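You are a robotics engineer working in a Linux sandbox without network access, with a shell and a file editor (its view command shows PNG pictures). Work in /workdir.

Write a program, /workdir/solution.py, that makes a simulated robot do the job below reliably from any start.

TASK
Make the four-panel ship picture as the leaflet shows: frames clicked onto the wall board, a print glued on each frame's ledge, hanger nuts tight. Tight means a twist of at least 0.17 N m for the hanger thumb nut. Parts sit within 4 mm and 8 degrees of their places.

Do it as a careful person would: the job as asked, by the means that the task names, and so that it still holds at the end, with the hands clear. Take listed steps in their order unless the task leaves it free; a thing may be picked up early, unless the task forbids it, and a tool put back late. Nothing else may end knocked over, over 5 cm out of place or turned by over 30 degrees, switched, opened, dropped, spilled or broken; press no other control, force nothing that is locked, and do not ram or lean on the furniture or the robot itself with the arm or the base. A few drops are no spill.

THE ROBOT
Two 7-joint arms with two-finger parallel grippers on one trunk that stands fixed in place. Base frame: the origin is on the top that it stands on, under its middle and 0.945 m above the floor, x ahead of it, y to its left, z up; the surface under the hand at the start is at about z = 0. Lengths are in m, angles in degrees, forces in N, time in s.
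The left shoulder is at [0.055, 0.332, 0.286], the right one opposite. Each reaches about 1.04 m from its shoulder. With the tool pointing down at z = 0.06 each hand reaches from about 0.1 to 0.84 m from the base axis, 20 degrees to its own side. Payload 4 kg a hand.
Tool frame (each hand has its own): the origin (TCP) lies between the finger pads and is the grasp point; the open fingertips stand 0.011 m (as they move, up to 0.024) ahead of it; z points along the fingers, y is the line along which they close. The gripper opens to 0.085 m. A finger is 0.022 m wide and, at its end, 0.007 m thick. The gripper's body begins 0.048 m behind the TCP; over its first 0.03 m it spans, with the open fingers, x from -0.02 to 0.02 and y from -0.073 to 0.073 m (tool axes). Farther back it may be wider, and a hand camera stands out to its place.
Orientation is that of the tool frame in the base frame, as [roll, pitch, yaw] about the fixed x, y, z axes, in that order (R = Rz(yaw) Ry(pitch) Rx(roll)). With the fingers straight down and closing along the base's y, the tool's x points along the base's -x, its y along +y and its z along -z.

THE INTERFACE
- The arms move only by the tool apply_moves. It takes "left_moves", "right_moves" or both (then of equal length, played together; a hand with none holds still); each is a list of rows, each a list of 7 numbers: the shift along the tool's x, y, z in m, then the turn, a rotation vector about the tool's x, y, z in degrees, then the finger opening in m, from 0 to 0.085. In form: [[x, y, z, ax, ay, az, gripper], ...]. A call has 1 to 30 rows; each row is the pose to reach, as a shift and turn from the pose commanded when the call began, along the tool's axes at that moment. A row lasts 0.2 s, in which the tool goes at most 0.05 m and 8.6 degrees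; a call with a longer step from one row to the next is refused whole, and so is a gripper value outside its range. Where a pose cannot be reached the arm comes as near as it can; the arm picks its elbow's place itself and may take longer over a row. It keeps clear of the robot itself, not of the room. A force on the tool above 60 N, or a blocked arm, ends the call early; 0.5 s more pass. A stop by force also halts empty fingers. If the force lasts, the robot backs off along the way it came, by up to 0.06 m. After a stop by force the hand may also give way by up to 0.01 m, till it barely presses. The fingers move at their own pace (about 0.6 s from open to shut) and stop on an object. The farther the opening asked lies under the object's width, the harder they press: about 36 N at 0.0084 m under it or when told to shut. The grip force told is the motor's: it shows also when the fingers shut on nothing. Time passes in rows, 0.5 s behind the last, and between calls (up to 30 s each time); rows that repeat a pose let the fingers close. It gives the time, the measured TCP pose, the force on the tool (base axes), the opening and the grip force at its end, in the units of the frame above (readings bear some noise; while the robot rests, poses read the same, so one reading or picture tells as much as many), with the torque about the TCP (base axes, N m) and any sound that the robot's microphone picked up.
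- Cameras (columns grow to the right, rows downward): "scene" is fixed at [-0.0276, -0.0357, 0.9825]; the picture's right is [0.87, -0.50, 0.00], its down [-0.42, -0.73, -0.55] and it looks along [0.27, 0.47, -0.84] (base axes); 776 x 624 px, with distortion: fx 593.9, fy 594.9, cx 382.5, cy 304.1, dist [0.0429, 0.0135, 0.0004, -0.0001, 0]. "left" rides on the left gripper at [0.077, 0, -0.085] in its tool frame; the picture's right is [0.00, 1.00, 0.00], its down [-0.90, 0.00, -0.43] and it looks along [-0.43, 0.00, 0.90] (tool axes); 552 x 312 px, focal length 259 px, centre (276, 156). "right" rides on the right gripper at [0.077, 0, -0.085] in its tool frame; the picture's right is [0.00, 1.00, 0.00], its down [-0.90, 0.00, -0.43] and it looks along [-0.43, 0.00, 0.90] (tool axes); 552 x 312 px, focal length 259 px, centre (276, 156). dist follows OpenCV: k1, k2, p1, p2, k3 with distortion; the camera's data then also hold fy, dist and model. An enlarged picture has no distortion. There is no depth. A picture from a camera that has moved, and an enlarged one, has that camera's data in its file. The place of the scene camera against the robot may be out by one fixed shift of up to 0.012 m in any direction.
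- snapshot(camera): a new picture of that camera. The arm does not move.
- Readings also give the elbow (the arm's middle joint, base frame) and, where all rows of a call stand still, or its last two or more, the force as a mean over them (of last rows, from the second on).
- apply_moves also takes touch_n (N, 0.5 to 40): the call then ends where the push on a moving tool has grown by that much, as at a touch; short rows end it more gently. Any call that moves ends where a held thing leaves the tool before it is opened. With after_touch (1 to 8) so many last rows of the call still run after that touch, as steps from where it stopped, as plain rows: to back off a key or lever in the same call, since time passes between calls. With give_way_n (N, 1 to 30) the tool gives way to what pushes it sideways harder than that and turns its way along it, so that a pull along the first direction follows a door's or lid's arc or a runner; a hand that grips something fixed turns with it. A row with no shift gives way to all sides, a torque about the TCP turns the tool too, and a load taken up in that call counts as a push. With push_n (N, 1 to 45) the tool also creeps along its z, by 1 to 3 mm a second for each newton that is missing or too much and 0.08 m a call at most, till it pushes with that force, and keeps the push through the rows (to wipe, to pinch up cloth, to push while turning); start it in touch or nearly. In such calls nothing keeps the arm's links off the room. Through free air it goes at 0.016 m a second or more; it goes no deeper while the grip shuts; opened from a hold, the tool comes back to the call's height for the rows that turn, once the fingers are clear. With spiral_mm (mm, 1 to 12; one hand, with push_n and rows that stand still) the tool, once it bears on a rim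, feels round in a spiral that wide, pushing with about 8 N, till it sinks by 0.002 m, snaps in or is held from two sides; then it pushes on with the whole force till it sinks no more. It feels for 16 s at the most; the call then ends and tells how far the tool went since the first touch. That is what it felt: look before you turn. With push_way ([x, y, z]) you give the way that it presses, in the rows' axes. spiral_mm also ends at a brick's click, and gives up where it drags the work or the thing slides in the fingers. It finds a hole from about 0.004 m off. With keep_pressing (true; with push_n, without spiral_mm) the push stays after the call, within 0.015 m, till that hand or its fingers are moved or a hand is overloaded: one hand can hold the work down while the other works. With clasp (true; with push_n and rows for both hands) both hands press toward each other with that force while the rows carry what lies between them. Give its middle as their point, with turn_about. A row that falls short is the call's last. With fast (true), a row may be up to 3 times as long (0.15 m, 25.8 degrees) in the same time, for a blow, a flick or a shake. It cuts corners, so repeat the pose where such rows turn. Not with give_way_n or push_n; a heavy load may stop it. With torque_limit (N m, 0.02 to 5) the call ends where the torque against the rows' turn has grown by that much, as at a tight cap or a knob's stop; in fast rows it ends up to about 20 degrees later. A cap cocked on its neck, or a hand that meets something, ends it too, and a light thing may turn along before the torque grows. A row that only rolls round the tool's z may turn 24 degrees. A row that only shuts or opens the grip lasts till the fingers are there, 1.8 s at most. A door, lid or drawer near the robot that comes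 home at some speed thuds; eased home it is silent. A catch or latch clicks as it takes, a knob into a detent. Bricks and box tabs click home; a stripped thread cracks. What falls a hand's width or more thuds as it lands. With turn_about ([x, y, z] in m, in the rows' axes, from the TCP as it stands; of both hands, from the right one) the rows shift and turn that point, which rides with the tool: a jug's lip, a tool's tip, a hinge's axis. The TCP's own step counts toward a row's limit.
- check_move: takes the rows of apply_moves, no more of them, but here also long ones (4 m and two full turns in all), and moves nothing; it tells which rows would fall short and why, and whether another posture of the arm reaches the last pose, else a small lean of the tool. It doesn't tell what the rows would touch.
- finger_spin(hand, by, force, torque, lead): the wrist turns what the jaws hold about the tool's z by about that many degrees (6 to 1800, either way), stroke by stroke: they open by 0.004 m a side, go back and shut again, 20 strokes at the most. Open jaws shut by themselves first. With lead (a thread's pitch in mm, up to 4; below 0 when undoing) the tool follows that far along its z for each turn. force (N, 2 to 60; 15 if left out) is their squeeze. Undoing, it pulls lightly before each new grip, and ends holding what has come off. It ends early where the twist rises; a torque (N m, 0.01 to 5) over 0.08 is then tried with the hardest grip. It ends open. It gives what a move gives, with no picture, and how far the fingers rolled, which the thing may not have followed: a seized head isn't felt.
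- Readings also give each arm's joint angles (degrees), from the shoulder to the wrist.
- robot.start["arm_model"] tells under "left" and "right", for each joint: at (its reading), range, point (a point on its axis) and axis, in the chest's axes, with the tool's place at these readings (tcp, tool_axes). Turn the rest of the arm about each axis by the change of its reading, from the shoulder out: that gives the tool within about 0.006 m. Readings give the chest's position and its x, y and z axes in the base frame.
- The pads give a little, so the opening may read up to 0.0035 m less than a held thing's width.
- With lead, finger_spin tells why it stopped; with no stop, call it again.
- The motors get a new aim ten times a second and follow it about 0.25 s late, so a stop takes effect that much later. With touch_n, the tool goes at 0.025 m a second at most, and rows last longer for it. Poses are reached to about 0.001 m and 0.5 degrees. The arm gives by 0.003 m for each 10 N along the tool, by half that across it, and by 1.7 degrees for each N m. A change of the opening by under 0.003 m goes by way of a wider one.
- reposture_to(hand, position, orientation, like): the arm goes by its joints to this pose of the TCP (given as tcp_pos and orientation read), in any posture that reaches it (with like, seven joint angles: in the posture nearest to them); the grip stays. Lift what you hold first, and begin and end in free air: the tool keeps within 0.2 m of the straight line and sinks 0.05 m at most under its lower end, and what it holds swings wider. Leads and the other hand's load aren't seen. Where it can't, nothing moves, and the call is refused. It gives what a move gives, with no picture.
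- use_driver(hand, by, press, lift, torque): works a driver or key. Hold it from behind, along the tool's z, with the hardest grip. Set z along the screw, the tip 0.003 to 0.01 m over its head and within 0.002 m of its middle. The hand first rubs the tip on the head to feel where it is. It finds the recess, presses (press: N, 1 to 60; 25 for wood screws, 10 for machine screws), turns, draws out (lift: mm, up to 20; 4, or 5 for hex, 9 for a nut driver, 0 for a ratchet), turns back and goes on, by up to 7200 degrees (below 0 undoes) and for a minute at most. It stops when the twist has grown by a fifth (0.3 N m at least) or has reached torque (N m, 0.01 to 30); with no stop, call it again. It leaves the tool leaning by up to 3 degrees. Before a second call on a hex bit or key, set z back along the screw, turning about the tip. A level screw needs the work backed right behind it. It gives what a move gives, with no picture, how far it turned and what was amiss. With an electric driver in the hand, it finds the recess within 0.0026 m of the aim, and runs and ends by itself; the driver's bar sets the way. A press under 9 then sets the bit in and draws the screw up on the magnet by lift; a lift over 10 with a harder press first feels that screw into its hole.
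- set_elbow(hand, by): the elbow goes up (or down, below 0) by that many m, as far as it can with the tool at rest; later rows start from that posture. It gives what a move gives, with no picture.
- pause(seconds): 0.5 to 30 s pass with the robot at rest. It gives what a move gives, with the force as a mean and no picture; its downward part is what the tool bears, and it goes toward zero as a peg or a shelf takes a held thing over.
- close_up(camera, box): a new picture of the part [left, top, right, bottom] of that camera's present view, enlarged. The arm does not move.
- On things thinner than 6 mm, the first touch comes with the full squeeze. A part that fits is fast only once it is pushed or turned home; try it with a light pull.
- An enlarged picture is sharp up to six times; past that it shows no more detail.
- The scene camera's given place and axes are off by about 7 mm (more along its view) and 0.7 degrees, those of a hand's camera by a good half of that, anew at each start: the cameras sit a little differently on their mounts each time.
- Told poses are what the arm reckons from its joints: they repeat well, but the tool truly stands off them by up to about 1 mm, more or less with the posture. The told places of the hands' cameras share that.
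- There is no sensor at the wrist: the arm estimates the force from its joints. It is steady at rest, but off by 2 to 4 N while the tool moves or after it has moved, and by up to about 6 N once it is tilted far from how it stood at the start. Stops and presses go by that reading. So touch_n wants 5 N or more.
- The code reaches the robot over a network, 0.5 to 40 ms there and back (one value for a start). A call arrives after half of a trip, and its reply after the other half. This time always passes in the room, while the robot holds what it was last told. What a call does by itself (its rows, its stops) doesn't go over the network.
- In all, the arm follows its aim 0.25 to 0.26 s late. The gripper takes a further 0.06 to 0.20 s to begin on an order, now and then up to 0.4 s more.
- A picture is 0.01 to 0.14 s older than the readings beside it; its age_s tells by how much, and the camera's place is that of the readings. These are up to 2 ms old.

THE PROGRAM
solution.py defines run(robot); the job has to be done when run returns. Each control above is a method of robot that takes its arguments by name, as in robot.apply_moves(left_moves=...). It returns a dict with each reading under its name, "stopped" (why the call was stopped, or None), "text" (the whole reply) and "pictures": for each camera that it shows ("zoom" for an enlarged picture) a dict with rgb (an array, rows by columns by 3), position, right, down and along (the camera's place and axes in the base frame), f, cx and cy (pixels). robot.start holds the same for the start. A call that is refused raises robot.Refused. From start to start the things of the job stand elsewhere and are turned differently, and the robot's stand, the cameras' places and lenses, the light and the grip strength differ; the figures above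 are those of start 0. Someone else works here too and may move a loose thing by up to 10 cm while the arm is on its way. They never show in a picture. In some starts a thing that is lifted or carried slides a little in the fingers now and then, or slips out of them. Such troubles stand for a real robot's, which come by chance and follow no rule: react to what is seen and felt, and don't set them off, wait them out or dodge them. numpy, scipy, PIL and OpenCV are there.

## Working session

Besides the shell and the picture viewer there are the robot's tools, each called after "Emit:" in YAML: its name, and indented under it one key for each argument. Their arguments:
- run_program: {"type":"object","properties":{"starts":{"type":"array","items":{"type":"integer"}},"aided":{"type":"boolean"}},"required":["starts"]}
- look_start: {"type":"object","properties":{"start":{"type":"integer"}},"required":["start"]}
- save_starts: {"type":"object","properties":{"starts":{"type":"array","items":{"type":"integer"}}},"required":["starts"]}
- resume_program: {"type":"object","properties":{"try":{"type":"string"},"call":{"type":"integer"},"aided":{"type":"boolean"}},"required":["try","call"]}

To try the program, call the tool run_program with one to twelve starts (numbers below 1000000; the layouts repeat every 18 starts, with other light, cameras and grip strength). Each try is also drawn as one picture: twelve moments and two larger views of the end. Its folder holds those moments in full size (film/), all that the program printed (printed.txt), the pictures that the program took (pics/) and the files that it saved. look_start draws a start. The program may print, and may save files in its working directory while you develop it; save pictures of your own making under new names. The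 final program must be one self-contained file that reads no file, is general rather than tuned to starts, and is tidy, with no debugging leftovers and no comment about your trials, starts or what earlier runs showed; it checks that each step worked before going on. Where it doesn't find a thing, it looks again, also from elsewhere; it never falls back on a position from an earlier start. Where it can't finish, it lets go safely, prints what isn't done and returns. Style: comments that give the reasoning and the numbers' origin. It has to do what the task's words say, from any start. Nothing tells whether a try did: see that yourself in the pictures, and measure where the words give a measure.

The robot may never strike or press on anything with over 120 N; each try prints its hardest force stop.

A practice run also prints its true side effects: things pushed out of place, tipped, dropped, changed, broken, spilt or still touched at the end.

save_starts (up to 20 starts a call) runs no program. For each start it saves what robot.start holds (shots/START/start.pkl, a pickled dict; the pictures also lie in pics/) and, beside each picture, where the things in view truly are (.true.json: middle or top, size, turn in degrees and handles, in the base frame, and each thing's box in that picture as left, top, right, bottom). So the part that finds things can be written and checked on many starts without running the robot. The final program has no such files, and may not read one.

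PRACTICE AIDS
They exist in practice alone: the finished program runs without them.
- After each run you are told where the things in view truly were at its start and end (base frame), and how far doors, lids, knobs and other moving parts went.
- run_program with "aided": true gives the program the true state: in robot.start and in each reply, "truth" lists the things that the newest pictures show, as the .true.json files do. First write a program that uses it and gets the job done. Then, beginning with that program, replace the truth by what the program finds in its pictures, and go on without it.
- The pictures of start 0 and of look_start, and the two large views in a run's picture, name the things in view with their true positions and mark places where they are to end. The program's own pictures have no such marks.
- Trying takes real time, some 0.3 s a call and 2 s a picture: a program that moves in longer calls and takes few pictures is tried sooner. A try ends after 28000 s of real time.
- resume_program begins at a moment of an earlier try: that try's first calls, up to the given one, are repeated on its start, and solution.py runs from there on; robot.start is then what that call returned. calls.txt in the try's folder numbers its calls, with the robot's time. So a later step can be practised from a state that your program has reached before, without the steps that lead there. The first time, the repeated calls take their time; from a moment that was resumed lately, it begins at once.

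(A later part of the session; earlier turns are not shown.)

```bash
cd /workdir; cat src/10_head.py src/15_parts.py src/30_arm.py
```

```text
"""Builds the four-panel ship picture: frames, glue, prints, hangers, nuts.

Lengths are in m, angles in degrees, forces in N. A pose is a 4 x 4 matrix in the base frame.
"""
import itertools
from collections import Counter, namedtuple
from functools import cached_property

import cv2
import numpy as np
from scipy import ndimage
from scipy.optimize import least_squares
from scipy.spatial.transform import Rotation

UP = np.array([0.0, 0.0, 1.0])


class Trouble(Exception):
    """A step did not work out; the caller may try it again."""


# ---------------------------------------------------------------- poses

def turn(axis, degrees):
    """Pose(s) turned about the axis 'x', 'y' or 'z'."""
    angle = np.radians(np.asarray(degrees, float))
    i, j = {"x": (1, 2), "y": (2, 0), "z": (0, 1)}[axis]
    pose = np.tile(np.eye(4), angle.shape + (1, 1))
    pose[..., i, i] = pose[..., j, j] = np.cos(angle)
    pose[..., j, i] = np.sin(angle)
    pose[..., i, j] = -np.sin(angle)
    return pose


def shift(x=0.0, y=0.0, z=0.0):
    pose = np.eye(4)
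    pose[:3, 3] = x, y, z
    return pose


def flat(x, y, z, yaw):
    """Pose of a thing that lies level."""
    return shift(x, y, z) @ turn("z", yaw)


def pose_of(position, rotation):
    pose = shift(*position)
    pose[:3, :3] = rotation
    return pose


def inverse(pose):
    return np.linalg.inv(pose)


def carry(pose, points):
    """Points given in the pose's own frame, in the frame that the pose is given in."""
    return np.asarray(points, float) @ pose[:3, :3].T + pose[:3, 3]


def yaw_of(pose):
    return np.degrees(np.arctan2(pose[1, 0], pose[0, 0]))


def tilt_of(pose):
    return np.degrees(np.arccos(min(pose[2, 2], 1.0)))


def level(pose):
    return flat(*pose[:3, 3], yaw_of(pose))


def wrap(degrees, period=360.0):
    return (degrees + period / 2) % period - period / 2


def rotvec_of(pose):
    return Rotation.from_matrix(pose[:3, :3]).as_rotvec(degrees=True)


def norm(vectors):
    return np.linalg.norm(vectors, axis=-1)


def gap(a, b):
    """Level distance between two poses."""
    return norm(a[:2, 3] - b[:2, 3])


# Tool pointing straight down, closing along y, its camera on the -x side.
DOWN = turn("y", 180)


# ---------------------------------------------------------------- the parts

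def rectangle(width, length, x=0.0, y=0.0):
    return np.array([[-1, -1], [1, -1], [1, 1], [-1, 1]]) * [width / 2, length / 2] + [x, y]


def circle(diameter, x=0.0, y=0.0, corners=20):
    angle = np.linspace(0, 2 * np.pi, corners, endpoint=False)
    return np.c_[np.cos(angle), np.sin(angle)] * diameter / 2 + [x, y]


def ramp(value, low, high):
    return np.clip((value - low) / (high - low), 0, 1)


class Kind:
    """A sort of thing: its box, its edges and its colour.

    loops are (corners, top, foot), heights over the underside; the first is the outline, the others
    are of another colour; steps are loops within one colour. A hole's corners run clockwise. foot is
    None where only the top edge shows. colour rates pixels by (red - green) and (green - blue), both as parts of the brightness,
    and by the brightness; the bench is (0, 0, 1). The thing looks the same every period degrees.
    """

    def __init__(self, name, size, period=180, colour=None, loops=(), steps=(), rests_at=0.0,
                 faintest=0.02, blur=0.0003):
        self.name, self.size, self.period, self.colour = name, np.array(size), period, colour
        self.loops = loops or [(rectangle(*size[:2]), size[2], 0.0)]
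        self.rests_at = rests_at  # height of its underside as it is laid out
        self.faintest = faintest  # the least contrast that counts as an edge
        self.blur = blur  # the most that a search may blur it: close edges bear little, grain and pictures need much
        self.radius = norm(self.size[:2]) / 2
        samples = []  # points on the edges; the edge's direction; the way to the side face's other edge
        for corners, top, foot in [*self.loops, *steps]:
            for a, b in zip(corners, np.roll(corners, -1, 0)):
                along = np.r_[b - a, 0] / norm(b - a)
                count = int(norm(b - a) / np.clip(self.radius / 20, 0.0015, 0.005)) + 1
                for part in (np.arange(count) + 1) / (count + 1):
                    for z, other in [(top, top)] if foot is None else [(top, foot), (foot, top)]:
                        samples.append([[*(a + part * (b - a)), z - size[2] / 2], along, UP * (other - z)])
        self.points, self.tangents, self.sides = np.swapaxes(samples, 0, 1)

    def edges(self, eye, focal):
        """Points, directions and worth of the edges seen from eye. The two of a thin side face run together."""
        sight = eye - self.points
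        facing = (np.cross(self.tangents, UP) * sight).sum(1) / norm(sight)
        side = facing * norm(self.sides) * focal / norm(sight)  # its width in pixels
        seen = (side > 0.6) | (self.sides[:, 2] <= 0)
        return self.points[seen], self.tangents[seen], np.where((side > 0.6) & (side < 2.5), 0.25, 1)[seen]


class Round(Kind):
    """A thing of pieces round its z axis, each given by the (radius, height) of its corners."""

    def __init__(self, name, size, colour, loops, pieces):
        super().__init__(name, size, 1, colour, loops, blur=0.01)
        angle = np.radians(np.arange(0, 360, 10))
        outward = np.c_[np.cos(angle), np.sin(angle), 0 * angle]
        self.skins = []  # grids of points and their normals
        for piece in pieces:
            piece, rings = np.array(piece) - [0, size[2] / 2], []
            slopes = np.r_[-np.pi / 2, -np.arctan2(*np.diff(piece, axis=0).T), np.pi / 2]
            for i, corner in enumerate(piece):
                rings += [(*corner, slope) for slope in np.linspace(slopes[i], slopes[i + 1], 4)]
                if i + 1 < len(piece):
                    count = int(norm(piece[i + 1] - corner) / 0.002)
                    rings += [(*p, slopes[i + 1]) for p in np.linspace(corner, piece[i + 1], count + 2)[1:-1]]
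            radius, z, slope = np.array(rings).T[:, :, None, None]
            self.skins.append((radius * outward + z * UP, np.cos(slope) * outward + np.sin(slope) * UP))

    def edges(self, eye, focal):
        """Its outline is where the skin turns away from the eye."""
        points, tangents = [], []
        for skin, normals in self.skins:
            facing = (normals * (eye - skin)).sum(-1)
            turns = (facing * np.roll(facing, 1, 1) < 0) | (facing * np.vstack([facing[:1], facing[:-1]]) < 0)
            points.append(skin[turns])
            tangents.append(np.cross(normals[turns], eye - skin[turns]))
        points, tangents = np.vstack(points), np.vstack(tangents)
        sight = points + np.arange(0.005, 0.1, 0.005)[:, None, None] * (eye - points) / norm(eye - points)[:, None]
        inside = (norm(sight[..., :2]) < self.size[0] / 2 - 0.002) & (np.abs(sight[..., 2] + 0.023) < 0.037)
        seen = ~inside.any(0)  # the body hides what lies behind it
        return points[seen], tangents[seen] / norm(tangents[seen])[:, None], np.ones(seen.sum())


def wooden(red, yellow, bright):
    return ramp(red + yellow, 0.1, 0.26)


def brassy(red, yellow, bright):
    return ramp(yellow, 0.22, 0.45)


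def printed(red, yellow, bright):
    """The prints are blue all over, but for the red ship."""
    return np.maximum(ramp(-yellow, 0.03, 0.13), ramp(red - yellow, 0.1, 0.3))


# All sizes are measured on the parts; a frame's outline lies under a chamfer of 1.5 mm.
# The board's x runs along its row of frames, its y to the edge
# with the studs; each frame clicks over two clips.
SLOTS = (np.arange(4) - 1.5) * 0.089
SLOT_Y = -0.018
CLIPS = list(itertools.product(SLOTS, (SLOT_Y - 0.0505, SLOT_Y + 0.0505)))
STUDS = (-0.12, 0.12)
STUD_Y = 0.0905
BOARD = Kind("board", (0.37, 0.2, 0.014), 360, wooden,
             [(rectangle(0.37, 0.2), 0.014, 0.0)] + [(rectangle(0.0443, 0.0183, *at), 0.0197, 0.014) for at in CLIPS],
             faintest=0.035, blur=0.01)  # its grain has faint edges everywhere
FRAME = Kind("frame", (0.073, 0.148, 0.022), 180, lambda red, yellow, bright: ramp(-red - yellow, 0.06, 0.24),
             [(rectangle(0.073, 0.148), 0.0205, 0.0), (rectangle(0.045, 0.12)[::-1], 0.017, 0.0)],
             [(rectangle(0.061, 0.136)[::-1], 0.022, 0.017)])
PRINT = Kind("print", (0.058, 0.133, 0.005), 180, printed, rests_at=0.018, blur=0.01)
HANGER = Kind("hanger", (0.022, 0.052, 0.004), 360, brassy, [(rectangle(0.0214, 0.0514), 0.004, 0.0)] + [
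    (circle(d + 0.0002, 0, y)[::-1], 0.004, 0.0) for d, y in ((0.009, 0.017), (0.0075, -0.004), (0.0056, -0.018))])
NUT = Kind("nut", (0.025, 0.025, 0.014), 30, brassy,
           [(circle(0.0252, corners=12), 0.014, 0.0), (circle(0.0065)[::-1], 0.014, None)])
BOTTLE = Round("glue bottle", (0.038, 0.038, 0.125), lambda red, yellow, bright: ramp(-yellow, 0.15, 0.33),
               [(circle(0.019), 0.095, None), (circle(0.038), 0.075, 0.0)],  # found by its violet cap
               [[(0.0165, 0), (0.019, 0.003), (0.019, 0.072), (0.0165, 0.079), (0.011, 0.085)],
                [(0.0099, 0.0857), (0.0099, 0.0955), (0.0041, 0.1), (0.0015, 0.126)]])
HANGER_REST = Kind("hanger rest", (0.024, 0.15, 0.01), 180, wooden, blur=0.01)
PRINT_REST = Kind("print rest", (0.082, 0.157, 0.008))  # the share of its base under one print
LEAFLET = Kind("leaflet", (0.3, 0.42, 0.002), blur=0.01)
LEAFLET_FOOT = Kind("leaflet", (0.03, 0.42, 0.006), 180,  # the white strip along its lower edge
                    lambda red, yellow, bright: ramp(-red - yellow, 0.02, 0.09) * ramp(bright, 0.6, 0.9))
LEAN = turn("y", -62) @ shift(0.15)  # from the middle of the leaflet's foot to that of its sheet


class Thing:
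    """Something on the bench; its pose is that of the middle of its box."""

    def __init__(self, kind, pose, name=None):
        self.kind, self.pose, self.size, self.name = kind, pose, kind.size, name or kind.name
        self.doubtful = kind in (HANGER, PRINT)  # needs a close look; from afar their ends look alike
        self.eyes = []  # where it was looked at from: a look that is repeated is taken from elsewhere
        self.motifs = Counter()  # of a print: how many views showed which
        self.marks = []  # of a print: points of its picture, and their looks, from each close view

    def identify(self, view, votes=1):
        """Names a print after what most views of it have shown, and turns its pose to have y to the sky."""
        if self.kind is PRINT and not self.marks:
            motif, self.pose = view.motif(self.pose)
            self.motifs[motif] += votes
            self.name = self.motifs.most_common(1)[0][0]

    def learn(self, view):
        if self.kind is PRINT and len(self.marks) < 3:
            self.marks.append(view.marks(self.pose))

    @property
    def foot(self):
        return self.pose[2, 3] - self.size[2] / 2

    @property
    def top(self):
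        return self.pose[2, 3] + self.size[2] / 2


# ---------------------------------------------------------------- moving an arm

OPEN = 0.085
BACK = shift(z=-0.08)  # the tool comes to a thing, and leaves it, along its own axis
LIFT = shift(z=0.06)  # what it holds goes straight up and down
WORK_MARGIN = 0.009  # free distance asked of a working pose
WAY_MARGIN = 0.025  # and of the way there
CAMERA = shift(0.077, 0, -0.0844) @ turn("y", -25.5) @ turn("z", 90)  # in the tool frame
JOINT_WEIGHTS = np.array([1, 1, 1, 1, 0.6, 0.8, 0.4])  # what a degree of each joint costs


class Arm:
    def __init__(self, robot, side, room):
        self.robot, self.side, self.room = robot, side, room
        self.chain = Chain(robot.start, side)
        outward = np.sign(self.chain.foot[1])
        self.home = np.array([70 * outward, -5, 0, 100, 0, 85, 70 * outward]) * self.chain.signs
        self.mount = np.eye(4)  # where the camera truly sits, from where it is told to
        self.tint = None  # the bench's colour in that camera
        self.held = None  # the thing between the fingers; its pose is then given in the tool frame
        self.hold = None  # the Grip that it is held in
        self.bias = np.zeros(3)  # from the TCP as it is read to where the camera's told place has it
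        self.read(robot.start)
        self.aim = self.pose  # the pose last commanded: rows count from it
        self.order = OPEN  # the opening last commanded
        room.arms.append(self)

    def read(self, reply):
        rotation = Rotation.from_euler("xyz", reply[self.side + "_orientation"], degrees=True)
        self.pose = pose_of(reply[self.side + "_tcp_pos"] + self.bias, rotation.as_matrix())
        self.joints = np.array(reply[self.side + "_joint angles"], float)
        self.opening = reply[self.side + "_gripper_width"]
        self.squeeze = reply[self.side + "_grip_force"]
        self.text = reply["text"]
        return reply

    @property
    def other(self):
        return next(arm for arm in self.room.arms if arm is not self)

    @property
    def load(self):
        return NO_LOAD if self.held is None else box_balls(self.held.pose, self.held.size)

    @property
    def cost_of_parking(self):
        return 0.03 * np.abs(self.joints - self.home) @ JOINT_WEIGHTS

    def capsules(self, joints):
        places, tool = (a[0] for a in self.chain.forward(joints))
        return ((places[0] * [1, 1, 0], places[1], 0.055), (places[1], places[3], 0.07),
                (places[3], places[5], 0.07), (places[5], tool[:3, 3], 0.11))

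    def postures(self, poses, opening=OPEN, load=NO_LOAD, skip=()):
        """Rates m sequences of k tool poses (m, k, 4, 4) that are to be gone through in line.

        Gives each one's cost (inf if it cannot be done) and the best joints for its first pose.
        """
        poses = np.asarray(poses)
        elbows, flips = np.repeat(Chain.ELBOWS, 2), np.tile([1.0, -1.0], len(Chain.ELBOWS))
        joints = self.chain.solve(poses[:, None], elbows[:, None], flips[:, None])
        slack = self.chain.slack(joints).min(-1)
        good = slack > 4
        good &= (np.abs(np.diff(np.nan_to_num(joints), axis=2)) < 70).all((2, 3))
        free = np.zeros(good.shape)
        if good.any():
            free[good] = self.room.clearance(self, joints[good].reshape(-1, 7), hand_balls(opening, load),
                                             True, skip).reshape(good.sum(), -1).min(1)
        way = np.abs(np.nan_to_num(joints[:, :, 0]) - self.joints) @ JOINT_WEIGHTS
        cost = (0.03 * way + 0.08 * np.abs(elbows) + 0.6 * np.maximum(15 - slack, 0)
                + 500 * np.maximum(WAY_MARGIN - free, 0))
        cost[~good | (free < WORK_MARGIN)] = np.inf
        best, each = cost.argmin(1), np.arange(len(poses))
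        return cost[each, best], joints[each, best, 0]

    def route(self, goal):
        """Postures between which straight moves of the joints lead to the goal in free air."""
        balls = hand_balls(self.opening, self.load)
        start = self.joints
        ends = np.minimum(self.room.clearance(self, [start, goal], balls) - 0.003, WAY_MARGIN)

        def free(froms, tos):
            # Near either end the way may be as tight as that end is.
            part = np.linspace(0, 1, 26)[:, None]
            joints = (froms[:, None] + part * (tos - froms)[:, None]).reshape(-1, 7)
            eased = [e + 0.001 * np.maximum(np.abs(joints - q).max(1) - 8, 0)
                     for e, q in zip(ends, (start, goal))]
            need = np.minimum(np.minimum(*eased), WAY_MARGIN)
            return (self.room.clearance(self, joints, balls) >= need).reshape(len(froms), -1).all(1)

        def length(a, b):
            return norm((a - b) * JOINT_WEIGHTS)

        if free(start[None], goal[None])[0]:
            return [goal]
        random = np.random.default_rng(0)
        for spread in (12, 25, 45, 70):
            vias = start + random.random((150, 1)) * (goal - start) + random.normal(0, spread, (150, 7))
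            vias = np.clip(vias, self.chain.limits[:, 0] + 8, self.chain.limits[:, 1] - 8)
            vias = vias[(self.room.clearance(self, vias, balls) > WAY_MARGIN) & (vias[:, 3] > 20)]
            if not len(vias):
                continue
            out = free(np.tile(start, (len(vias), 1)), vias)
            home = free(vias, np.tile(goal, (len(vias), 1)))
            if (out & home).any():
                return [min(vias[out & home], key=lambda v: length(start, v) + length(v, goal)), goal]
            pairs = sorted(itertools.product(vias[out], vias[home]),
                           key=lambda p: length(start, p[0]) + length(*p) + length(p[1], goal))[:200]
            if pairs:
                joined = free(*np.swapaxes(pairs, 0, 1))
                if joined.any():
                    return [*pairs[joined.argmax()], goal]
        raise Trouble("no free way for the %s arm" % self.side)

    def hop(self, goal):
        """One straight move of the joints, halved while it is more than reposture_to takes."""
        part = np.linspace(0, 1, 13)[:, None]
        tool = self.chain.forward(self.joints + part * (goal - self.joints))[1]
        path = tool[:, :3, 3]
        bulge = norm(path - path[0] - part * (path[-1] - path[0])).max()
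        sag = min(path[0, 2], path[-1, 2]) - path[:, 2].min()
        size = np.abs((goal - self.joints) * JOINT_WEIGHTS).max()
        if bulge < 0.12 and sag < 0.03 and size < 75:
            try:
                angles = Rotation.from_matrix(tool[-1, :3, :3]).as_euler("xyz", degrees=True)
                reply = self.read(self.robot.reposture_to(
                    hand=self.side, position=(path[-1] - self.bias).tolist(),
                    orientation=angles.tolist(), like=goal.tolist()))
            except self.robot.Refused as refusal:
                if size < 15:
                    raise Trouble("a move of the %s arm was refused: %s" % (self.side, refusal))
            else:
                self.aim = self.pose if reply["stopped"] else tool[-1]
                if reply["stopped"]:
                    raise Trouble("the %s arm was stopped: %s" % (self.side, reply["stopped"]))
                return
        self.hop((self.joints + goal) / 2)
        self.hop(goal)

    def travel(self, goal):
        """Goes to a posture; fingers and load first come straight up from between the things."""
        balls = hand_balls(self.opening, self.load)
        lowest = (carry(self.pose, balls[:, :3])[:, 2] - balls[:, 3]).min()
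        if lowest < Room.CLUTTER:
            self.line(shift(z=Room.CLUTTER + 0.02 - lowest) @ self.aim)
        if np.abs(goal - self.joints).max() > 0.3:
            for joints in self.route(goal):
                self.hop(joints)

    def rows(self, rows, **options):
        """Plays rows; gives why they were stopped, if they were."""
        reply = self.read(self.robot.apply_moves(**{self.side + "_moves": rows}, **options))
        self.order = rows[-1][6]
        if reply["stopped"] or "push_n" in options or "out of reach" in self.text:
            self.aim = self.pose
        else:
            last = Rotation.from_rotvec(rows[-1][3:6], degrees=True).as_matrix()
            self.aim = self.aim @ pose_of(rows[-1][:3], last)
        return reply["stopped"]

    def line(self, pose=None, opening=None, step=0.03, rest=0, **options):
        """Takes the tool straight to a pose. With options a stop is told, otherwise it is trouble."""
        pose = self.aim if pose is None else pose
        opening = self.order if opening is None else opening
        while True:
            move = inverse(self.aim) @ pose
            whole = np.r_[move[:3, 3], rotvec_of(move)]
            count = int(max(norm(whole[:3]) / step, norm(whole[3:]) / 8) + 1)
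            rows = [[*(whole * min((i + 1) / count, 1)).tolist(), float(opening)]
                    for i in range(count + rest)]
            stopped = self.rows(rows[:30], **options)
            if stopped and not options:
                raise Trouble("the %s arm was stopped: %s" % (self.side, stopped))
            if stopped or len(rows) <= 30 or "out of reach" in self.text:
                return stopped

    def through(self, poses, **options):
        """Plays up to 30 poses, a row each."""
        moves = inverse(self.aim) @ poses
        return self.rows([[*move[:3, 3].tolist(), *rotvec_of(move).tolist(), self.order] for move in moves], **options)

    def creep(self, pose, force=6):
        """Goes slowly toward a pose; gives by how much it fell short, because it touched something."""
        stopped = self.line(pose, step=0.004, touch_n=force)
        if stopped and "as was asked" not in stopped:
            raise Trouble("the %s arm was stopped: %s" % (self.side, stopped))
        return norm((self.pose - pose)[:3, 3]) if stopped else 0.0

    def true_up(self, pose):
        """Friction leaves the tool up to 1 mm and half a degree off its aim; aims past the pose by that."""
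        for _ in range(2):
            miss = inverse(self.pose) @ pose
            if gap(self.pose, pose) > 0.0005 or norm(rotvec_of(miss)) > 0.4:
                self.line(self.aim @ miss)

    def grip(self, opening):
        self.line(opening=opening)

    def holds(self, grip):
        """Whether the fingers have stopped on something as wide as the grip expects. The pads give 3.5 mm."""
        return max(grip.shut + 0.001, grip.width - 0.004) < self.opening < grip.width + 0.003

    def lift(self):
        self.line(LIFT @ self.aim)

    def press(self, force, pose=None, rest=0):
        """Bears straight down with a force, on the spot or along the way to a pose."""
        self.line(pose, step=0.001, rest=rest, push_n=force, push_way=(-self.pose[2, :3]).tolist())

    def back_off(self):
        self.line(self.aim @ BACK)

    def park(self):
        """Folds the arm up on its own side, where it hides nothing and hinders nobody."""
        if np.abs(self.joints - self.home).max() > 10:
            self.travel(self.home)

    def picture(self, kind=None, pose=None):
        """A view through the hand camera; enlarged, if a thing is given, to that and 10 mm round it."""
        whole = self.robot.start["pictures"][self.side]
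        size = frame = np.array(whole["rgb"].shape[1::-1])
        if kind is not None:
            corners = np.array(list(itertools.product((-1, 1), repeat=3))) * (kind.size / 2 + [0.01, 0.01, 0])
            seen = carry(inverse(self.pose @ CAMERA @ self.mount) @ pose, corners)
            pixels = np.clip(frame / 2 + whole["f"] * seen[:, :2] / np.maximum(seen[:, 2:], 0.01), 0, frame)
            size = np.clip((np.ptp(pixels, axis=0) / frame).max(), 1 / 6, 1) * frame
        if size[0] > 0.9 * frame[0]:
            view = View(self.robot.snapshot(camera=self.side)["pictures"][self.side], self)
        else:
            corner = np.clip((pixels.min(0) + pixels.max(0) - size) / 2, 0, frame - size)
            box = np.rint([*corner, *(corner + size)]).astype(int).tolist()
            view = View(self.robot.close_up(camera=self.side, box=box)["pictures"]["zoom"], self)
        self.bias += 0.25 * (view.tool - self.pose)[:3, 3]
        self.pose = view.tool
        return view
```

```bash
cd /workdir; cat src/20_kin.py src/40_vision.py
```

```text
# ---------------------------------------------------------------- kinematics and room

def tip_ahead(opening):
    """How far the fingertips stand ahead of the TCP: they swing on 57 mm links."""
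    return np.sqrt(0.0571 ** 2 - (opening / 2 - 0.0049) ** 2) - 0.0327


class Chain:
    """One arm's joints. Stretched upright, their axes alternate between z and y."""

    ELBOWS = np.array([0.0, -20, 20, -45, 45, -70, 70])  # third-joint angles to choose from

    def __init__(self, start, side):
        model = start["arm_model"][side]
        points = np.vstack([model["point"], model["tcp"]]) + start["chest position"]
        axes = np.array(model["axis"], float)
        for i in range(7):
            back = Rotation.from_rotvec(-model["at"][i] * axes[i] / norm(axes[i]), degrees=True)
            points[i + 1:] = points[i] + back.apply(points[i + 1:] - points[i])
            axes[i:] = back.apply(axes[i:])
        self.signs = np.sign(axes.sum(axis=1))
        self.limits = np.array(model["range"], float)
        self.foot = points[0]
        self.links = np.diff(points, axis=0)

    def forward(self, joints):
        """Places of the joints (n, 7, 3) and poses of the tool (n, 4, 4)."""
        joints = np.atleast_2d(joints)
        pose, places = shift(*self.foot)[None].repeat(len(joints), 0), []
        for i in range(7):
            places.append(pose[:, :3, 3])
            pose = pose @ turn("zy"[i % 2], self.signs[i] * joints[:, i]) @ shift(*self.links[i])
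        return np.stack(places, 1), pose @ turn("z", 180)

    def solve(self, poses, elbow, flip):
        """Joint angles for tool poses, given the third joint and the wrist's sense (+1 or -1).

        Closed form: the distance of the wrist fixes joint 4, its direction joints 1 and 2, and
        what is left of the turn joints 5 to 7. All three arguments broadcast; NaN is no reach.
        """
        upper, fore = self.links[1:3, 2].sum(), self.links[3:5, 2].sum()
        a, b = self.links[0:2, 1].sum(), self.links[2:4, 1].sum()  # sideways steps in the arm
        wrist = poses[..., :3, 3] - poses[..., :3, 2] * self.links[5:, 2].sum()
        x, y, z = np.moveaxis(wrist - self.foot - UP * self.links[0, 2], -1, 0)
        t3 = np.radians(elbow * self.signs[2])
        rest = x * x + y * y + z * z - a * a - b * b - upper ** 2 - fore ** 2 - 2 * a * b * np.cos(t3)
        u, v = 2 * upper * fore, 2 * a * fore * np.sin(t3)
        with np.errstate(invalid="ignore"):
            t4 = np.arctan2(v, u) + np.arccos(rest / np.hypot(u, v))
            vx = fore * np.sin(t4) * np.cos(t3) - b * np.sin(t3)
            vy = fore * np.sin(t4) * np.sin(t3) + b * np.cos(t3) + a
            out = np.sqrt(x * x + y * y - vy * vy)
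        t2 = np.arctan2(out, z) - np.arctan2(vx, upper + fore * np.cos(t4))
        t1 = np.arctan2(y, x) - np.arctan2(vy, out)
        first = np.degrees(np.broadcast_arrays(t1, t2, t3, t4))
        arm = turn("z", first[0]) @ turn("y", first[1]) @ turn("z", first[2]) @ turn("y", first[3])
        w = np.swapaxes(arm[..., :3, :3], -1, -2) @ (poses @ turn("z", 180))[..., :3, :3]
        last = np.degrees(np.broadcast_arrays(
            np.arctan2(flip * w[..., 1, 2], flip * w[..., 0, 2]),
            flip * np.arccos(np.clip(w[..., 2, 2], -1, 1)),
            np.arctan2(flip * w[..., 2, 1], -flip * w[..., 2, 0])))
        return wrap(np.stack(np.broadcast_arrays(*first, *last), -1) * self.signs)

    def slack(self, joints):
        """Degrees to the nearest stop; a nearly stretched elbow or wrist counts as one."""
        room = np.minimum(joints - self.limits[:, 0], self.limits[:, 1] - joints).min(-1)
        stretched = np.minimum(joints[..., 3] - 15, np.abs(joints[..., 5]) - 8)
        return np.nan_to_num(np.minimum(room, stretched), nan=-1.0)


# The arm is covered with balls, rows of (x, y, z, radius). Six each lie along upper arm and
# forearm; those of wrist, gripper body and cameras are in the tool frame.
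LINK_RADII = [0.052, 0.046, 0.046, 0.048, 0.055, 0.068, 0.055, 0.044, 0.042, 0.042, 0.05, 0.056]
HAND_BALLS = np.array([
    [0, 0, -0.26, 0.044], [0, 0, -0.21, 0.042], [0, 0, -0.16, 0.042], [0, 0, -0.12, 0.043],
    [0, 0, -0.085, 0.039], [0.052, 0.026, -0.155, 0.026], [0.052, -0.026, -0.155, 0.026],
    [0.05, 0, -0.11, 0.02], [0.083, 0, -0.096, 0.024]])
BODY_BALLS = len(LINK_RADII) + len(HAND_BALLS)  # all further ones are fingers or what they hold
NO_LOAD = np.empty((0, 4))


def hand_balls(opening, load=NO_LOAD):
    half, tip = opening / 2, tip_ahead(opening)
    finger = [[0, 0.03 + 0.55 * half, -0.055, 0.022], [0, half + 0.012, tip - 0.048, 0.017],
              [0, half + 0.004, tip - 0.024, 0.011]]
    finger += [[x, half + 0.0035, tip - 0.004, 0.004] for x in (-0.007, 0, 0.007)]
    return np.vstack([HAND_BALLS, finger, np.multiply(finger, [1, -1, 1, 1]), load])


def fingertips(tools, *openings):
    """Corners of the fingers' ends, for one tool pose or several."""
    corners = [[x, side * (opening / 2 + y), tip_ahead(opening), 1] for opening in openings
               for x in (-0.011, 0.011) for y in (0, 0.007) for side in (1, -1)]
    return (corners @ np.swapaxes(tools, -1, -2))[..., :3]


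def box_balls(pose, size):
    """Balls that roughly fill a box."""
    radius = max(min(size) / 2, 0.008)
    rows = [np.linspace(-1, 1, int(s / 0.04) + 2) * (s - radius) / 2 if s > 2.1 * radius else [0] for s in size]
    return np.array([[*carry(pose, point), radius] for point in itertools.product(*rows)])


def to_segment(points, a, b):
    a, b = np.asarray(a, float), np.asarray(b, float)
    along = np.clip(((points - a) * (b - a)).sum(-1) / ((b - a) ** 2).sum(-1), 0, 1)
    return norm(points - a - along[..., None] * (b - a))


def to_box(points, pose, size):
    beyond = np.abs(carry(inverse(pose), points)) - np.divide(size, 2)
    return norm(np.maximum(beyond, 0)) + np.minimum(beyond.max(-1), 0)


class Room:
    """What the arms have to keep clear of."""

    CLUTTER = 0.04  # no flat thing on the bench stands higher: a frame on the board is 0.036

    def __init__(self):
        self.leaflet = None  # middle of its foot, x pointing to the wall behind it
        self.things = []
        self.arms = []

    def over(self, thing, pose):
        """The things that reach higher than this one does at that pose, and so may hide a part of it."""
        return [t for t in self.things if t is not thing and t.top > pose[2, 3] + thing.size[2] / 2]

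    def under(self, thing, pose):
        """The thing, and all that lies lower than it does at that pose."""
        return [t for t in self.things if t is thing or t.top < pose[2, 3] - thing.size[2] / 2 + 0.002]

    def distance(self, points, skip):
        """From points to the wall, the leaflets, the robot's mast and the standing bottle."""
        # Until the leaflet is seen, it may stand anywhere along a wall that is close by.
        foot = shift(0.39) if self.leaflet is None else self.leaflet
        x, y, z = np.moveaxis(carry(inverse(foot), points), -1, 0)
        # The sheet, 0.42 wide, leans back at 62 degrees up to 0.265; its stand reaches 0.193 back
        # to the wall. The leaflet of the next job begins 0.8 to the right.
        beside = -1.0 if self.leaflet is None else np.minimum(np.abs(y) - 0.212, y + 0.8)
        found = np.maximum(np.maximum(0.475 * z - 0.88 * x, z - 0.268), beside)
        found = np.minimum(found, foot[0, 3] + 0.195 - points[..., 0])
        if self.leaflet is not None:
            found = np.minimum(found, 1.0 - y)  # the side wall
        for a, b, radius in (([0.06, 0, 0.09], [-0.08, 0, 0.07], 0.05),
                             ([0, 0, 0.1], [-0.25, 0, 0.95], 0.04),
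                             ([-0.15, -0.05, 0.95], [-0.15, 0.05, 0.95], 0.13)):
            found = np.minimum(found, to_segment(points, a, b) - radius)
        for thing in self.things:
            if thing.size[2] > self.CLUTTER and thing not in skip:
                found = np.minimum(found, to_box(points, thing.pose, thing.size))
        return found

    def clearance(self, arm, joints, balls, working=False, skip=()):
        """Least free distance for each posture.

        On the way the whole arm has to stay over the clutter. When working, fingers and load may go
        down between the things; those in skip are the ones that they are meant to touch.
        """
        places, tool = arm.chain.forward(joints)
        along = np.linspace(0, 1, 7)[1:, None]
        links = [places[:, None, i] + along * (places[:, None, i + 2] - places[:, None, i])
                 for i in (1, 3)]
        hand = balls[:, :3] @ np.swapaxes(tool[:, :3, :3], 1, 2) + tool[:, None, :3, 3]
        points = np.concatenate(links + [hand], 1)
        radii = np.r_[LINK_RADII, balls[:, 3]]
        found = self.distance(points, skip)
        for other in self.arms:
            if other is arm:
                column = to_segment(hand, arm.chain.foot * [1, 1, 0], places[0, 1]) - 0.055
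                upper = to_segment(hand, places[:, None, 1], places[:, None, 3]) - 0.055
                found[:, len(LINK_RADII):] = np.minimum(found[:, len(LINK_RADII):],
                                                        np.minimum(column, upper))
            else:  # an arm in skip is going to be parked by then
                for a, b, radius in other.capsules(other.home if other in skip else other.joints):
                    found = np.minimum(found, to_segment(points, a, b) - radius)
        if not working:
            return (np.minimum(found, points[..., 2] - self.CLUTTER) - radii).min(1)
        found[:, :BODY_BALLS] = np.minimum(found, points[..., 2] - 0.015)[:, :BODY_BALLS]
        for thing in self.things:
            if thing not in skip:
                # Next to low things, whose places are well known, 8 mm less room will do.
                near = to_box(hand, thing.pose, thing.size) + 0.008
                found[:, len(LINK_RADII):] = np.minimum(found[:, len(LINK_RADII):], near)
        return (found - radii).min(1)


# ---------------------------------------------------------------- reading pictures

def nudge(step):
    """Pose of a shift and a rotation vector, six numbers."""
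    return pose_of(step[:3], cv2.Rodrigues(np.radians(step[3:]))[0])


# How far a fit may be expected to change a pose: shifts along and turns about the thing's own axes.
SLIDING = np.array([0.01, 0.01, 0, 0, 0, 10])
RESTING = np.array([0.01, 0.01, 0.001, 2, 2, 10])  # the camera's own error is allowed for
LOOSE = np.array([0.01, 0.01, 0.01, 10, 10, 10])


def finger_boxes(tool, opening):
    """Boxes (pose, size) round the pads and their links, with 3 mm to spare."""
    half, tip = opening / 2, tip_ahead(opening)
    return [(tool @ shift(0, side * y, z), size) for side in (1, -1) for y, z, size in (
        (half + 0.005, tip - 0.025, (0.028, 0.015, 0.056)), (half + 0.022, tip - 0.065, (0.04, 0.055, 0.06)))]


class Match:
    """Points on a thing's edges, and the lines in one picture that they were found on."""

    def __init__(self, view, points, weights, pixels, across, scale):
        self.view, self.points, self.weights, self.pixels, self.across = view, points, weights, pixels, across
        self.scale = scale  # pixels a metre

    def misses(self, pose, mount=None):
        return ((self.view.pixels(carry(pose, self.points), mount) - self.pixels) * self.across).sum(1)

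    def errors(self, pose, mount=None):
        """Weighted misses, less what is let off.

        The arm's own error shifts a whole picture by some 0.3 mm, and by as much a thing seems to swell or
        shrink, as the light picks out the one or the other edge of its chamfers.
        """
        errors = self.misses(pose, mount) * self.weights
        slopes = np.c_[self.across, np.ones(len(errors))] * self.weights[:, None] * 0.0003 * self.scale
        slip = np.linalg.solve(slopes.T @ slopes + np.eye(3), slopes.T @ errors)
        return np.r_[errors - slopes @ slip, slip]


# share is that of the thing's edges that were found at the pose; merit also weighs how strong they are.
Fit = namedtuple("Fit", "matches pose share merit", defaults=([], None, 0.0, 0.0))


def best_of(fits):
    return max(fits, key=lambda fit: fit.merit, default=Fit())


def adjust(matches, pose, freedom):
    """The pose near the given one that fits the matches best."""
    def errors(step):
        moved = pose @ nudge(step * freedom)
        return np.concatenate([step] + [m.errors(moved) for m in matches])

    return pose @ nudge(least_squares(errors, np.zeros(6), method="lm").x * freedom)


class View:
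    """A picture of a hand camera."""

    def __init__(self, picture, arm):
        self.rgb = picture["rgb"].astype(np.float32)
        axes = Rotation.from_matrix(np.column_stack([picture[k] for k in ("right", "down", "along")]))
        self.told = pose_of(picture["position"], axes.as_matrix())
        self.focal, self.centre = picture["f"], np.array([picture["cx"], picture["cy"]]) - 0.5
        self.arm, self.tool = arm, self.told @ inverse(CAMERA)
        self.fingers = finger_boxes(self.tool, arm.opening)
        self.load = [] if arm.held is None else [(self.tool @ arm.held.pose, arm.held.size + 0.006)]

    @property
    def eye(self):
        return (self.told @ self.arm.mount)[:3, 3]

    def pixels(self, points, mount=None):
        seen = carry(inverse(self.told @ (self.arm.mount if mount is None else mount)), points)
        return self.centre + self.focal * seen[..., :2] / np.maximum(seen[..., 2:], 1e-3)

    def sample(self, image, pixels):
        pixels = pixels.astype(np.float32)
        return cv2.remap(image, pixels[..., 0], pixels[..., 1], cv2.INTER_LINEAR, borderMode=cv2.BORDER_REPLICATE)

    def shows(self, points, things=()):
        """Whether points are in the picture, and hidden neither by the hand nor by the things."""
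        pixels = self.pixels(points)
        shown = ((pixels > 2) & (pixels < np.array(self.rgb.shape[1::-1]) - 3)).all(-1)
        for pose, size in self.fingers + self.load + [(t.pose, t.size - 0.001) for t in things]:
            eye = carry(inverse(pose), self.eye)
            way = carry(inverse(pose), points) - eye + 1e-9
            a, b = ((side * np.array(size) / 2 - eye) / way for side in (-1, 1))
            shown &= np.maximum(np.minimum(a, b).max(-1), 0) > np.minimum(np.maximum(a, b).min(-1), 1)
        return shown

    def colours(self, points):
        """Red - green, green - blue and brightness at points, all against the bench's colour."""
        rgb = (self.sample(self.rgb, self.pixels(points)) + 4) / self.arm.tint
        bright = rgb.mean(-1)
        return (rgb[..., 0] - rgb[..., 1]) / bright, (rgb[..., 1] - rgb[..., 2]) / bright, bright

    def plan(self, z, step, things=()):
        """A level grid of points over the bench, and which of them show something else than the things."""
        x, y = np.meshgrid(np.arange(-0.08, 0.66, step), self.eye[1] + np.arange(-0.4, 0.4, step))
        points = np.dstack([x, y, np.full(x.shape, z)])
        return points, self.shows(self.eye + (points - self.eye) * self.eye[2] / (self.eye[2] - z), things)

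    def bench_colour(self):
        """The commonest hue at the bench's height is the bench's own."""
        points, shown = self.plan(0, 0.008)
        rgb = self.sample(self.rgb, self.pixels(points))[shown] + 4
        hue = np.diff(np.log(rgb))
        count = (norm(hue[:, None] - hue[None, ::11]) < 0.03).sum(0)
        return np.median(rgb[norm(hue - hue[::11][count.argmax()]) < 0.04], 0)

    def candidates(self, kind, things):
        """(contrast, pose) wherever a patch of the kind's shape and colour stands out, best first."""
        step = np.clip(kind.radius / 20, 0.0016, 0.005)
        points, shown = self.plan(kind.rests_at + kind.loops[0][1], step, things)
        rating = kind.colour(*self.colours(points))
        rating = np.where(shown, rating, np.median(rating[shown])).astype(np.float32)
        half = int((kind.radius + 0.012) / step) + 1
        rating = cv2.copyMakeBorder(rating, *[half] * 4, cv2.BORDER_CONSTANT, value=float(np.median(rating)))
        yaws = np.arange(0, kind.period, np.clip(np.degrees(1.2 * step / kind.radius), 1.5, 15))
        contrast = []
        for yaw in yaws:
            patch, around = np.zeros((2, 2 * half + 1, 2 * half + 1), np.uint8)
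            for i, (corners, _, _) in sorted(enumerate(kind.loops), key=lambda l: -np.ptp(l[1][0])):
                outline = np.int32((corners @ turn("z", yaw)[:2, :2].T / step + half) * 16)
                cv2.fillPoly(patch, [outline], int(i == 0), shift=4)
            around = cv2.dilate(patch, np.ones((3, 3)), iterations=int(0.008 / step) + 1) - patch
            contrast.append(cv2.matchTemplate(rating, np.float32(patch / patch.sum() - around / around.sum()), cv2.TM_CCORR))
        best = np.max(contrast, 0)
        peaks = np.argwhere((best == ndimage.maximum_filter(best, int(kind.size[:2].min() / step))) & (best > 0.3))
        return sorted(((best[i, j], flat(*points[i, j, :2], kind.rests_at + kind.size[2] / 2,
                                         yaws[np.argmax([c[i, j] for c in contrast])]))
                       for i, j in peaks), key=lambda c: -c[0])

    def edges(self, kind, pose, things):
        """Points, directions and worth of the thing's edges that show, in its own frame."""
        edges = kind.edges(carry(inverse(pose), self.eye), self.focal)
        shown = self.shows(carry(pose, edges[0]), things)
        return [each[shown] for each in edges]

    def profiles(self, kind, pose, reach, things):
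        """Samples across the thing's visible edges, as far as reach to each side.

        Gives the edge points as a Match, the offsets in pixels and the contrast at each of them.
        """
        points, tangents, worth = self.edges(kind, pose, things)
        if len(points) < 12:
            raise Trouble("the %s is not in sight" % kind.name)
        pixels = self.pixels(carry(pose, points))
        along = self.pixels(carry(pose, points + 1e-4 * tangents)) - pixels
        across = along[:, ::-1] * [1, -1] / norm(along)[:, None]
        scale = self.focal / np.median(norm(carry(pose, points) - self.eye))
        step = max(reach * scale / 15, 0.25)
        blur = max(min(step, kind.blur * scale), 0.8)
        fine = int(np.ceil(step / blur))  # samples a step; the strongest around a step stands for it
        offsets = np.arange(-15 * fine, 15 * fine + 1) * step / fine
        colours = self.sample(cv2.GaussianBlur(self.rgb, (0, 0), blur),
                              pixels[:, None] + offsets[:, None] * across[:, None])
        colours = ndimage.gaussian_filter1d(colours, 0.5 / step, axis=1, mode="nearest") if step < 1 else colours
        contrast = norm(np.gradient(colours, step / fine / blur, axis=1)) / (colours.mean((1, 2))[:, None] + 40)
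        contrast = ndimage.maximum_filter1d(contrast, int(1.5 * fine) | 1, axis=1)
        return Match(self, points, worth, pixels, across, scale), offsets[::fine], contrast[:, ::fine]

    def search(self, kind, pose, reach, freedom, things, plane, rivals):
        """Tries all shifts and turns within reach, which does not get caught on single wrong edges.

        It runs along the first two rows of plane, in the thing's frame, and about the third. Gives the
        best pose, and up to so many rivals: a frame's rim and ledge also fit fairly well on one another.
        """
        sight, deep = carry(inverse(pose), self.eye), plane is None and freedom[2] > RESTING[2]
        axes = np.eye(3) if plane is None else plane
        steps = np.c_[np.vstack([axes[:2], 0 * UP, 3 * sight / norm(sight)]),
                      np.outer([0, 0, np.degrees(1 / kind.radius), 0], axes[2])] * (freedom > 0) * reach / 9
        grid = np.array(list(itertools.product(range(-9, 10), range(-9, 10), range(-5, 6),
                                               range(-3, 4) if deep else [0])), np.float32)
        match, offsets, contrast = self.profiles(kind, pose, 1.5 * reach, things)
        few = np.arange(0, len(contrast), len(contrast) // 150 + 1)
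        slopes = np.float32([match.misses(pose @ nudge(s))[few] for s in steps] / (offsets[1] - offsets[0]))
        index = np.clip(np.rint(grid @ slopes).astype(np.int32) + 15, 0, 30)
        score = np.tanh(contrast / 0.08)[few, index] @ np.sqrt(match.weights[few]) * (1 - 0.002 * norm(grid))
        poses, enough = [], 0.88 * score.max()
        while len(poses) < rivals + 1 and score.max() >= enough:
            best = grid[score.argmax()]
            poses.append(pose @ nudge(best @ steps))
            score[norm((grid - best)[:, :2] @ steps[:2, :3]) < max(0.003, reach / 3)] = -1
        if reach / 3 < max(0.001, 1.5 / match.scale):
            return poses
        return [self.search(kind, pose, reach / 3, freedom, things, plane, 0)[0] for pose in poses]

    def refine(self, kind, pose, freedom, things):
        """Each point goes to the clearest edge close by, and outliers count less and less."""
        for reach in (0.004, 0.002, 0.001, 0.0005):
            match, offsets, contrast = self.profiles(kind, pose, reach, things)
            left, middle, right = contrast[:, :-2], contrast[:, 1:-1], contrast[:, 2:]
            clear = np.tanh(middle / 0.07) * (middle > left) * (middle >= right)
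            near = 1 / (1 + (4 * offsets[1:-1] / offsets[-1]) ** 2)
            at = np.arange(len(clear)), (clear * near).argmax(1)
            bend = np.minimum(left - 2 * middle + right, -1e-9)[at]
            found = offsets[1:-1][at[1]] + (offsets[1] - offsets[0]) * np.clip((left - right)[at] / bend / 2, -1, 1)
            match.pixels = match.pixels + found[:, None] * match.across
            # Neighbouring points err together: a picture counts as 30 of them, each good to half a pixel.
            worth = match.weights
            match.weights = worth * clear[at] * near[at[1]] * 2 * np.sqrt(30 / max(worth.sum(), 60))
            pose = adjust([match], pose, freedom)
        good = (np.abs(match.misses(pose)) < offsets[-1] / 3) & (clear[at] > 0) & (middle[at] > kind.faintest)
        # Short edges tell as much as long ones: a point counts the less, the more others run the same way.
        worth = worth / ((match.across @ match.across.T) ** 2 @ worth + 0.05 * worth.sum())
        return Fit([match], pose, *np.average([good, good * np.tanh(middle[at] / 0.15)], 1, worth))

    def match(self, kind, pose, reach, freedom=LOOSE, things=(), plane=None):
        """The Fit of a thing's edges, within reach of where the pose has them."""
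        freedom = freedom * [1, 1, 1, 1, 1, kind is not BOTTLE]  # its turn does not show
        guesses = self.search(kind, pose, reach, freedom, things, plane, 2 * (kind.blur < 0.001))
        return best_of(self.refine(kind, guess, freedom, things) for guess in guesses)

    @cached_property
    def features(self):
        """Pixels that can be told again in other pictures, and their looks."""
        grey = cv2.cvtColor(np.uint8(255 * (self.rgb / 255) ** 0.6), cv2.COLOR_RGB2GRAY)  # the prints are dark
        keys, looks = cv2.SIFT_create(contrastThreshold=0.015, enable_precise_upscale=True).detectAndCompute(grey, None)
        return np.array([key.pt for key in keys]), looks

    def marks(self, pose):
        """The features on the print that lies there, as points in its own frame, and their looks."""
        pixels, looks = self.features
        camera = inverse(pose) @ self.told @ self.arm.mount
        rays = np.c_[pixels - self.centre, np.full(len(pixels), self.focal)] @ camera[:3, :3].T
        points = camera[:3, 3] + rays * (PRINT.size[2] / 2 - camera[2, 3]) / rays[:, 2:]
        on_it = (np.abs(points[:, :2]) < PRINT.size[:2] / 2 - 0.003).all(1) & self.shows(carry(pose, points))
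        return points[on_it], looks[on_it]

    def trace(self, marks):
        """Finds a print by the marks of its picture, however it lies. Gives the match and the pose."""
        pixels, looks = self.features
        pairs = [(points[best.queryIdx], pixels[best.trainIdx]) for points, known in marks if len(points)
                 for best, second in cv2.BFMatcher().knnMatch(known, looks, 2) if best.distance < 0.8 * second.distance]
        if len(pairs) < 10:
            raise Trouble("the print's picture does not show")
        points, pixels = (np.array(each) for each in zip(*pairs))
        agree = cv2.findHomography(points[:, :2], pixels, cv2.RANSAC, 2.5, maxIters=10000)[1].ravel() > 0
        points, pixels = points[agree], pixels[agree]
        if len(np.unique(np.rint(pixels / 4), axis=0)) < 8:
            raise Trouble("too little of the print's picture shows")
        _, axis, place = cv2.solvePnP(points, (pixels - self.centre) / self.focal, np.eye(3), None, flags=cv2.SOLVEPNP_SQPNP)
        pose = self.told @ self.arm.mount @ pose_of(place.ravel(), cv2.Rodrigues(axis)[0])
        # A point is as good as two edges that cross; like these, all of them count as 30.
        match = Match(self, points.repeat(2, 0), np.full(2 * len(points), np.sqrt(30 / max(len(points), 30))),
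                      pixels.repeat(2, 0), np.tile(np.eye(2), (len(points), 1)), self.focal / norm(place.ravel()))
        if np.abs(match.misses(pose)).mean() > 1.5:
            raise Trouble("the print's marks do not agree")
        return match, pose

    def locate(self, thing, pose, reach, freedom=LOOSE, things=(), plane=None):
        """Like match, but a print whose picture is known is found by that, and what is out of sight fits nothing."""
        try:
            if not thing.marks:
                return self.match(thing.kind, pose, reach, freedom, things, plane)
            marks, pose = self.trace(thing.marks)
            matches = [marks] + self.match(thing.kind, pose, 0.001, LOOSE / 10, things).matches
            return Fit(matches, adjust(matches, pose, LOOSE), 1.0, 1.0)
        except Trouble:
            return Fit(pose=pose)

    def motif(self, pose):
        """Which print lies there, and its pose with y to the sky, which is smoother and darker than the sea."""
        x, y = np.meshgrid(np.linspace(-0.025, 0.025, 13), np.linspace(-0.06, 0.06, 30))
        red, yellow, bright = self.colours(carry(pose, np.dstack([x, y, np.full(x.shape, 0.0025)])))
        red, blue = red * bright, -yellow * bright  # glare adds white, which leaves these as they are
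        surf = np.abs(np.diff(bright, 2, axis=0)) * bright[1:-1]
        if surf[:10].mean() < surf[-10:].mean():
            pose, blue = pose @ turn("z", 180), blue[::-1]
        # The ship covers 34 % of the stern print and 12 % of the bow print. The middle of the wave print
        # is as blue as its sky, that of the rock print a third as blue.
        sky = np.median(blue[19:])
        ship, grey = (red > 0.3 * sky).mean(), np.median(blue[10:17]) < 0.7 * sky
        return ("stern" if ship > 0.22 else "bow" if ship > 0.05 else "rock" if grey else "wave") + " print", pose

    def dabs(self, pose):
        """How many white dabs show on the long ledges of the frame that lies there."""
        x, y = np.meshgrid((-0.0265, 0.0265), np.arange(-0.066, 0.066, 0.001))
        points = carry(pose, np.dstack([x, y, np.full(x.shape, 0.008)]))
        bright = self.colours(points)[2]
        white = (bright - ndimage.grey_opening(bright, (16, 1)) > 0.25) & self.shows(points)
        return ndimage.label(ndimage.binary_opening(white, np.ones((4, 1))), [[0, 1, 0]] * 3)[1]
```

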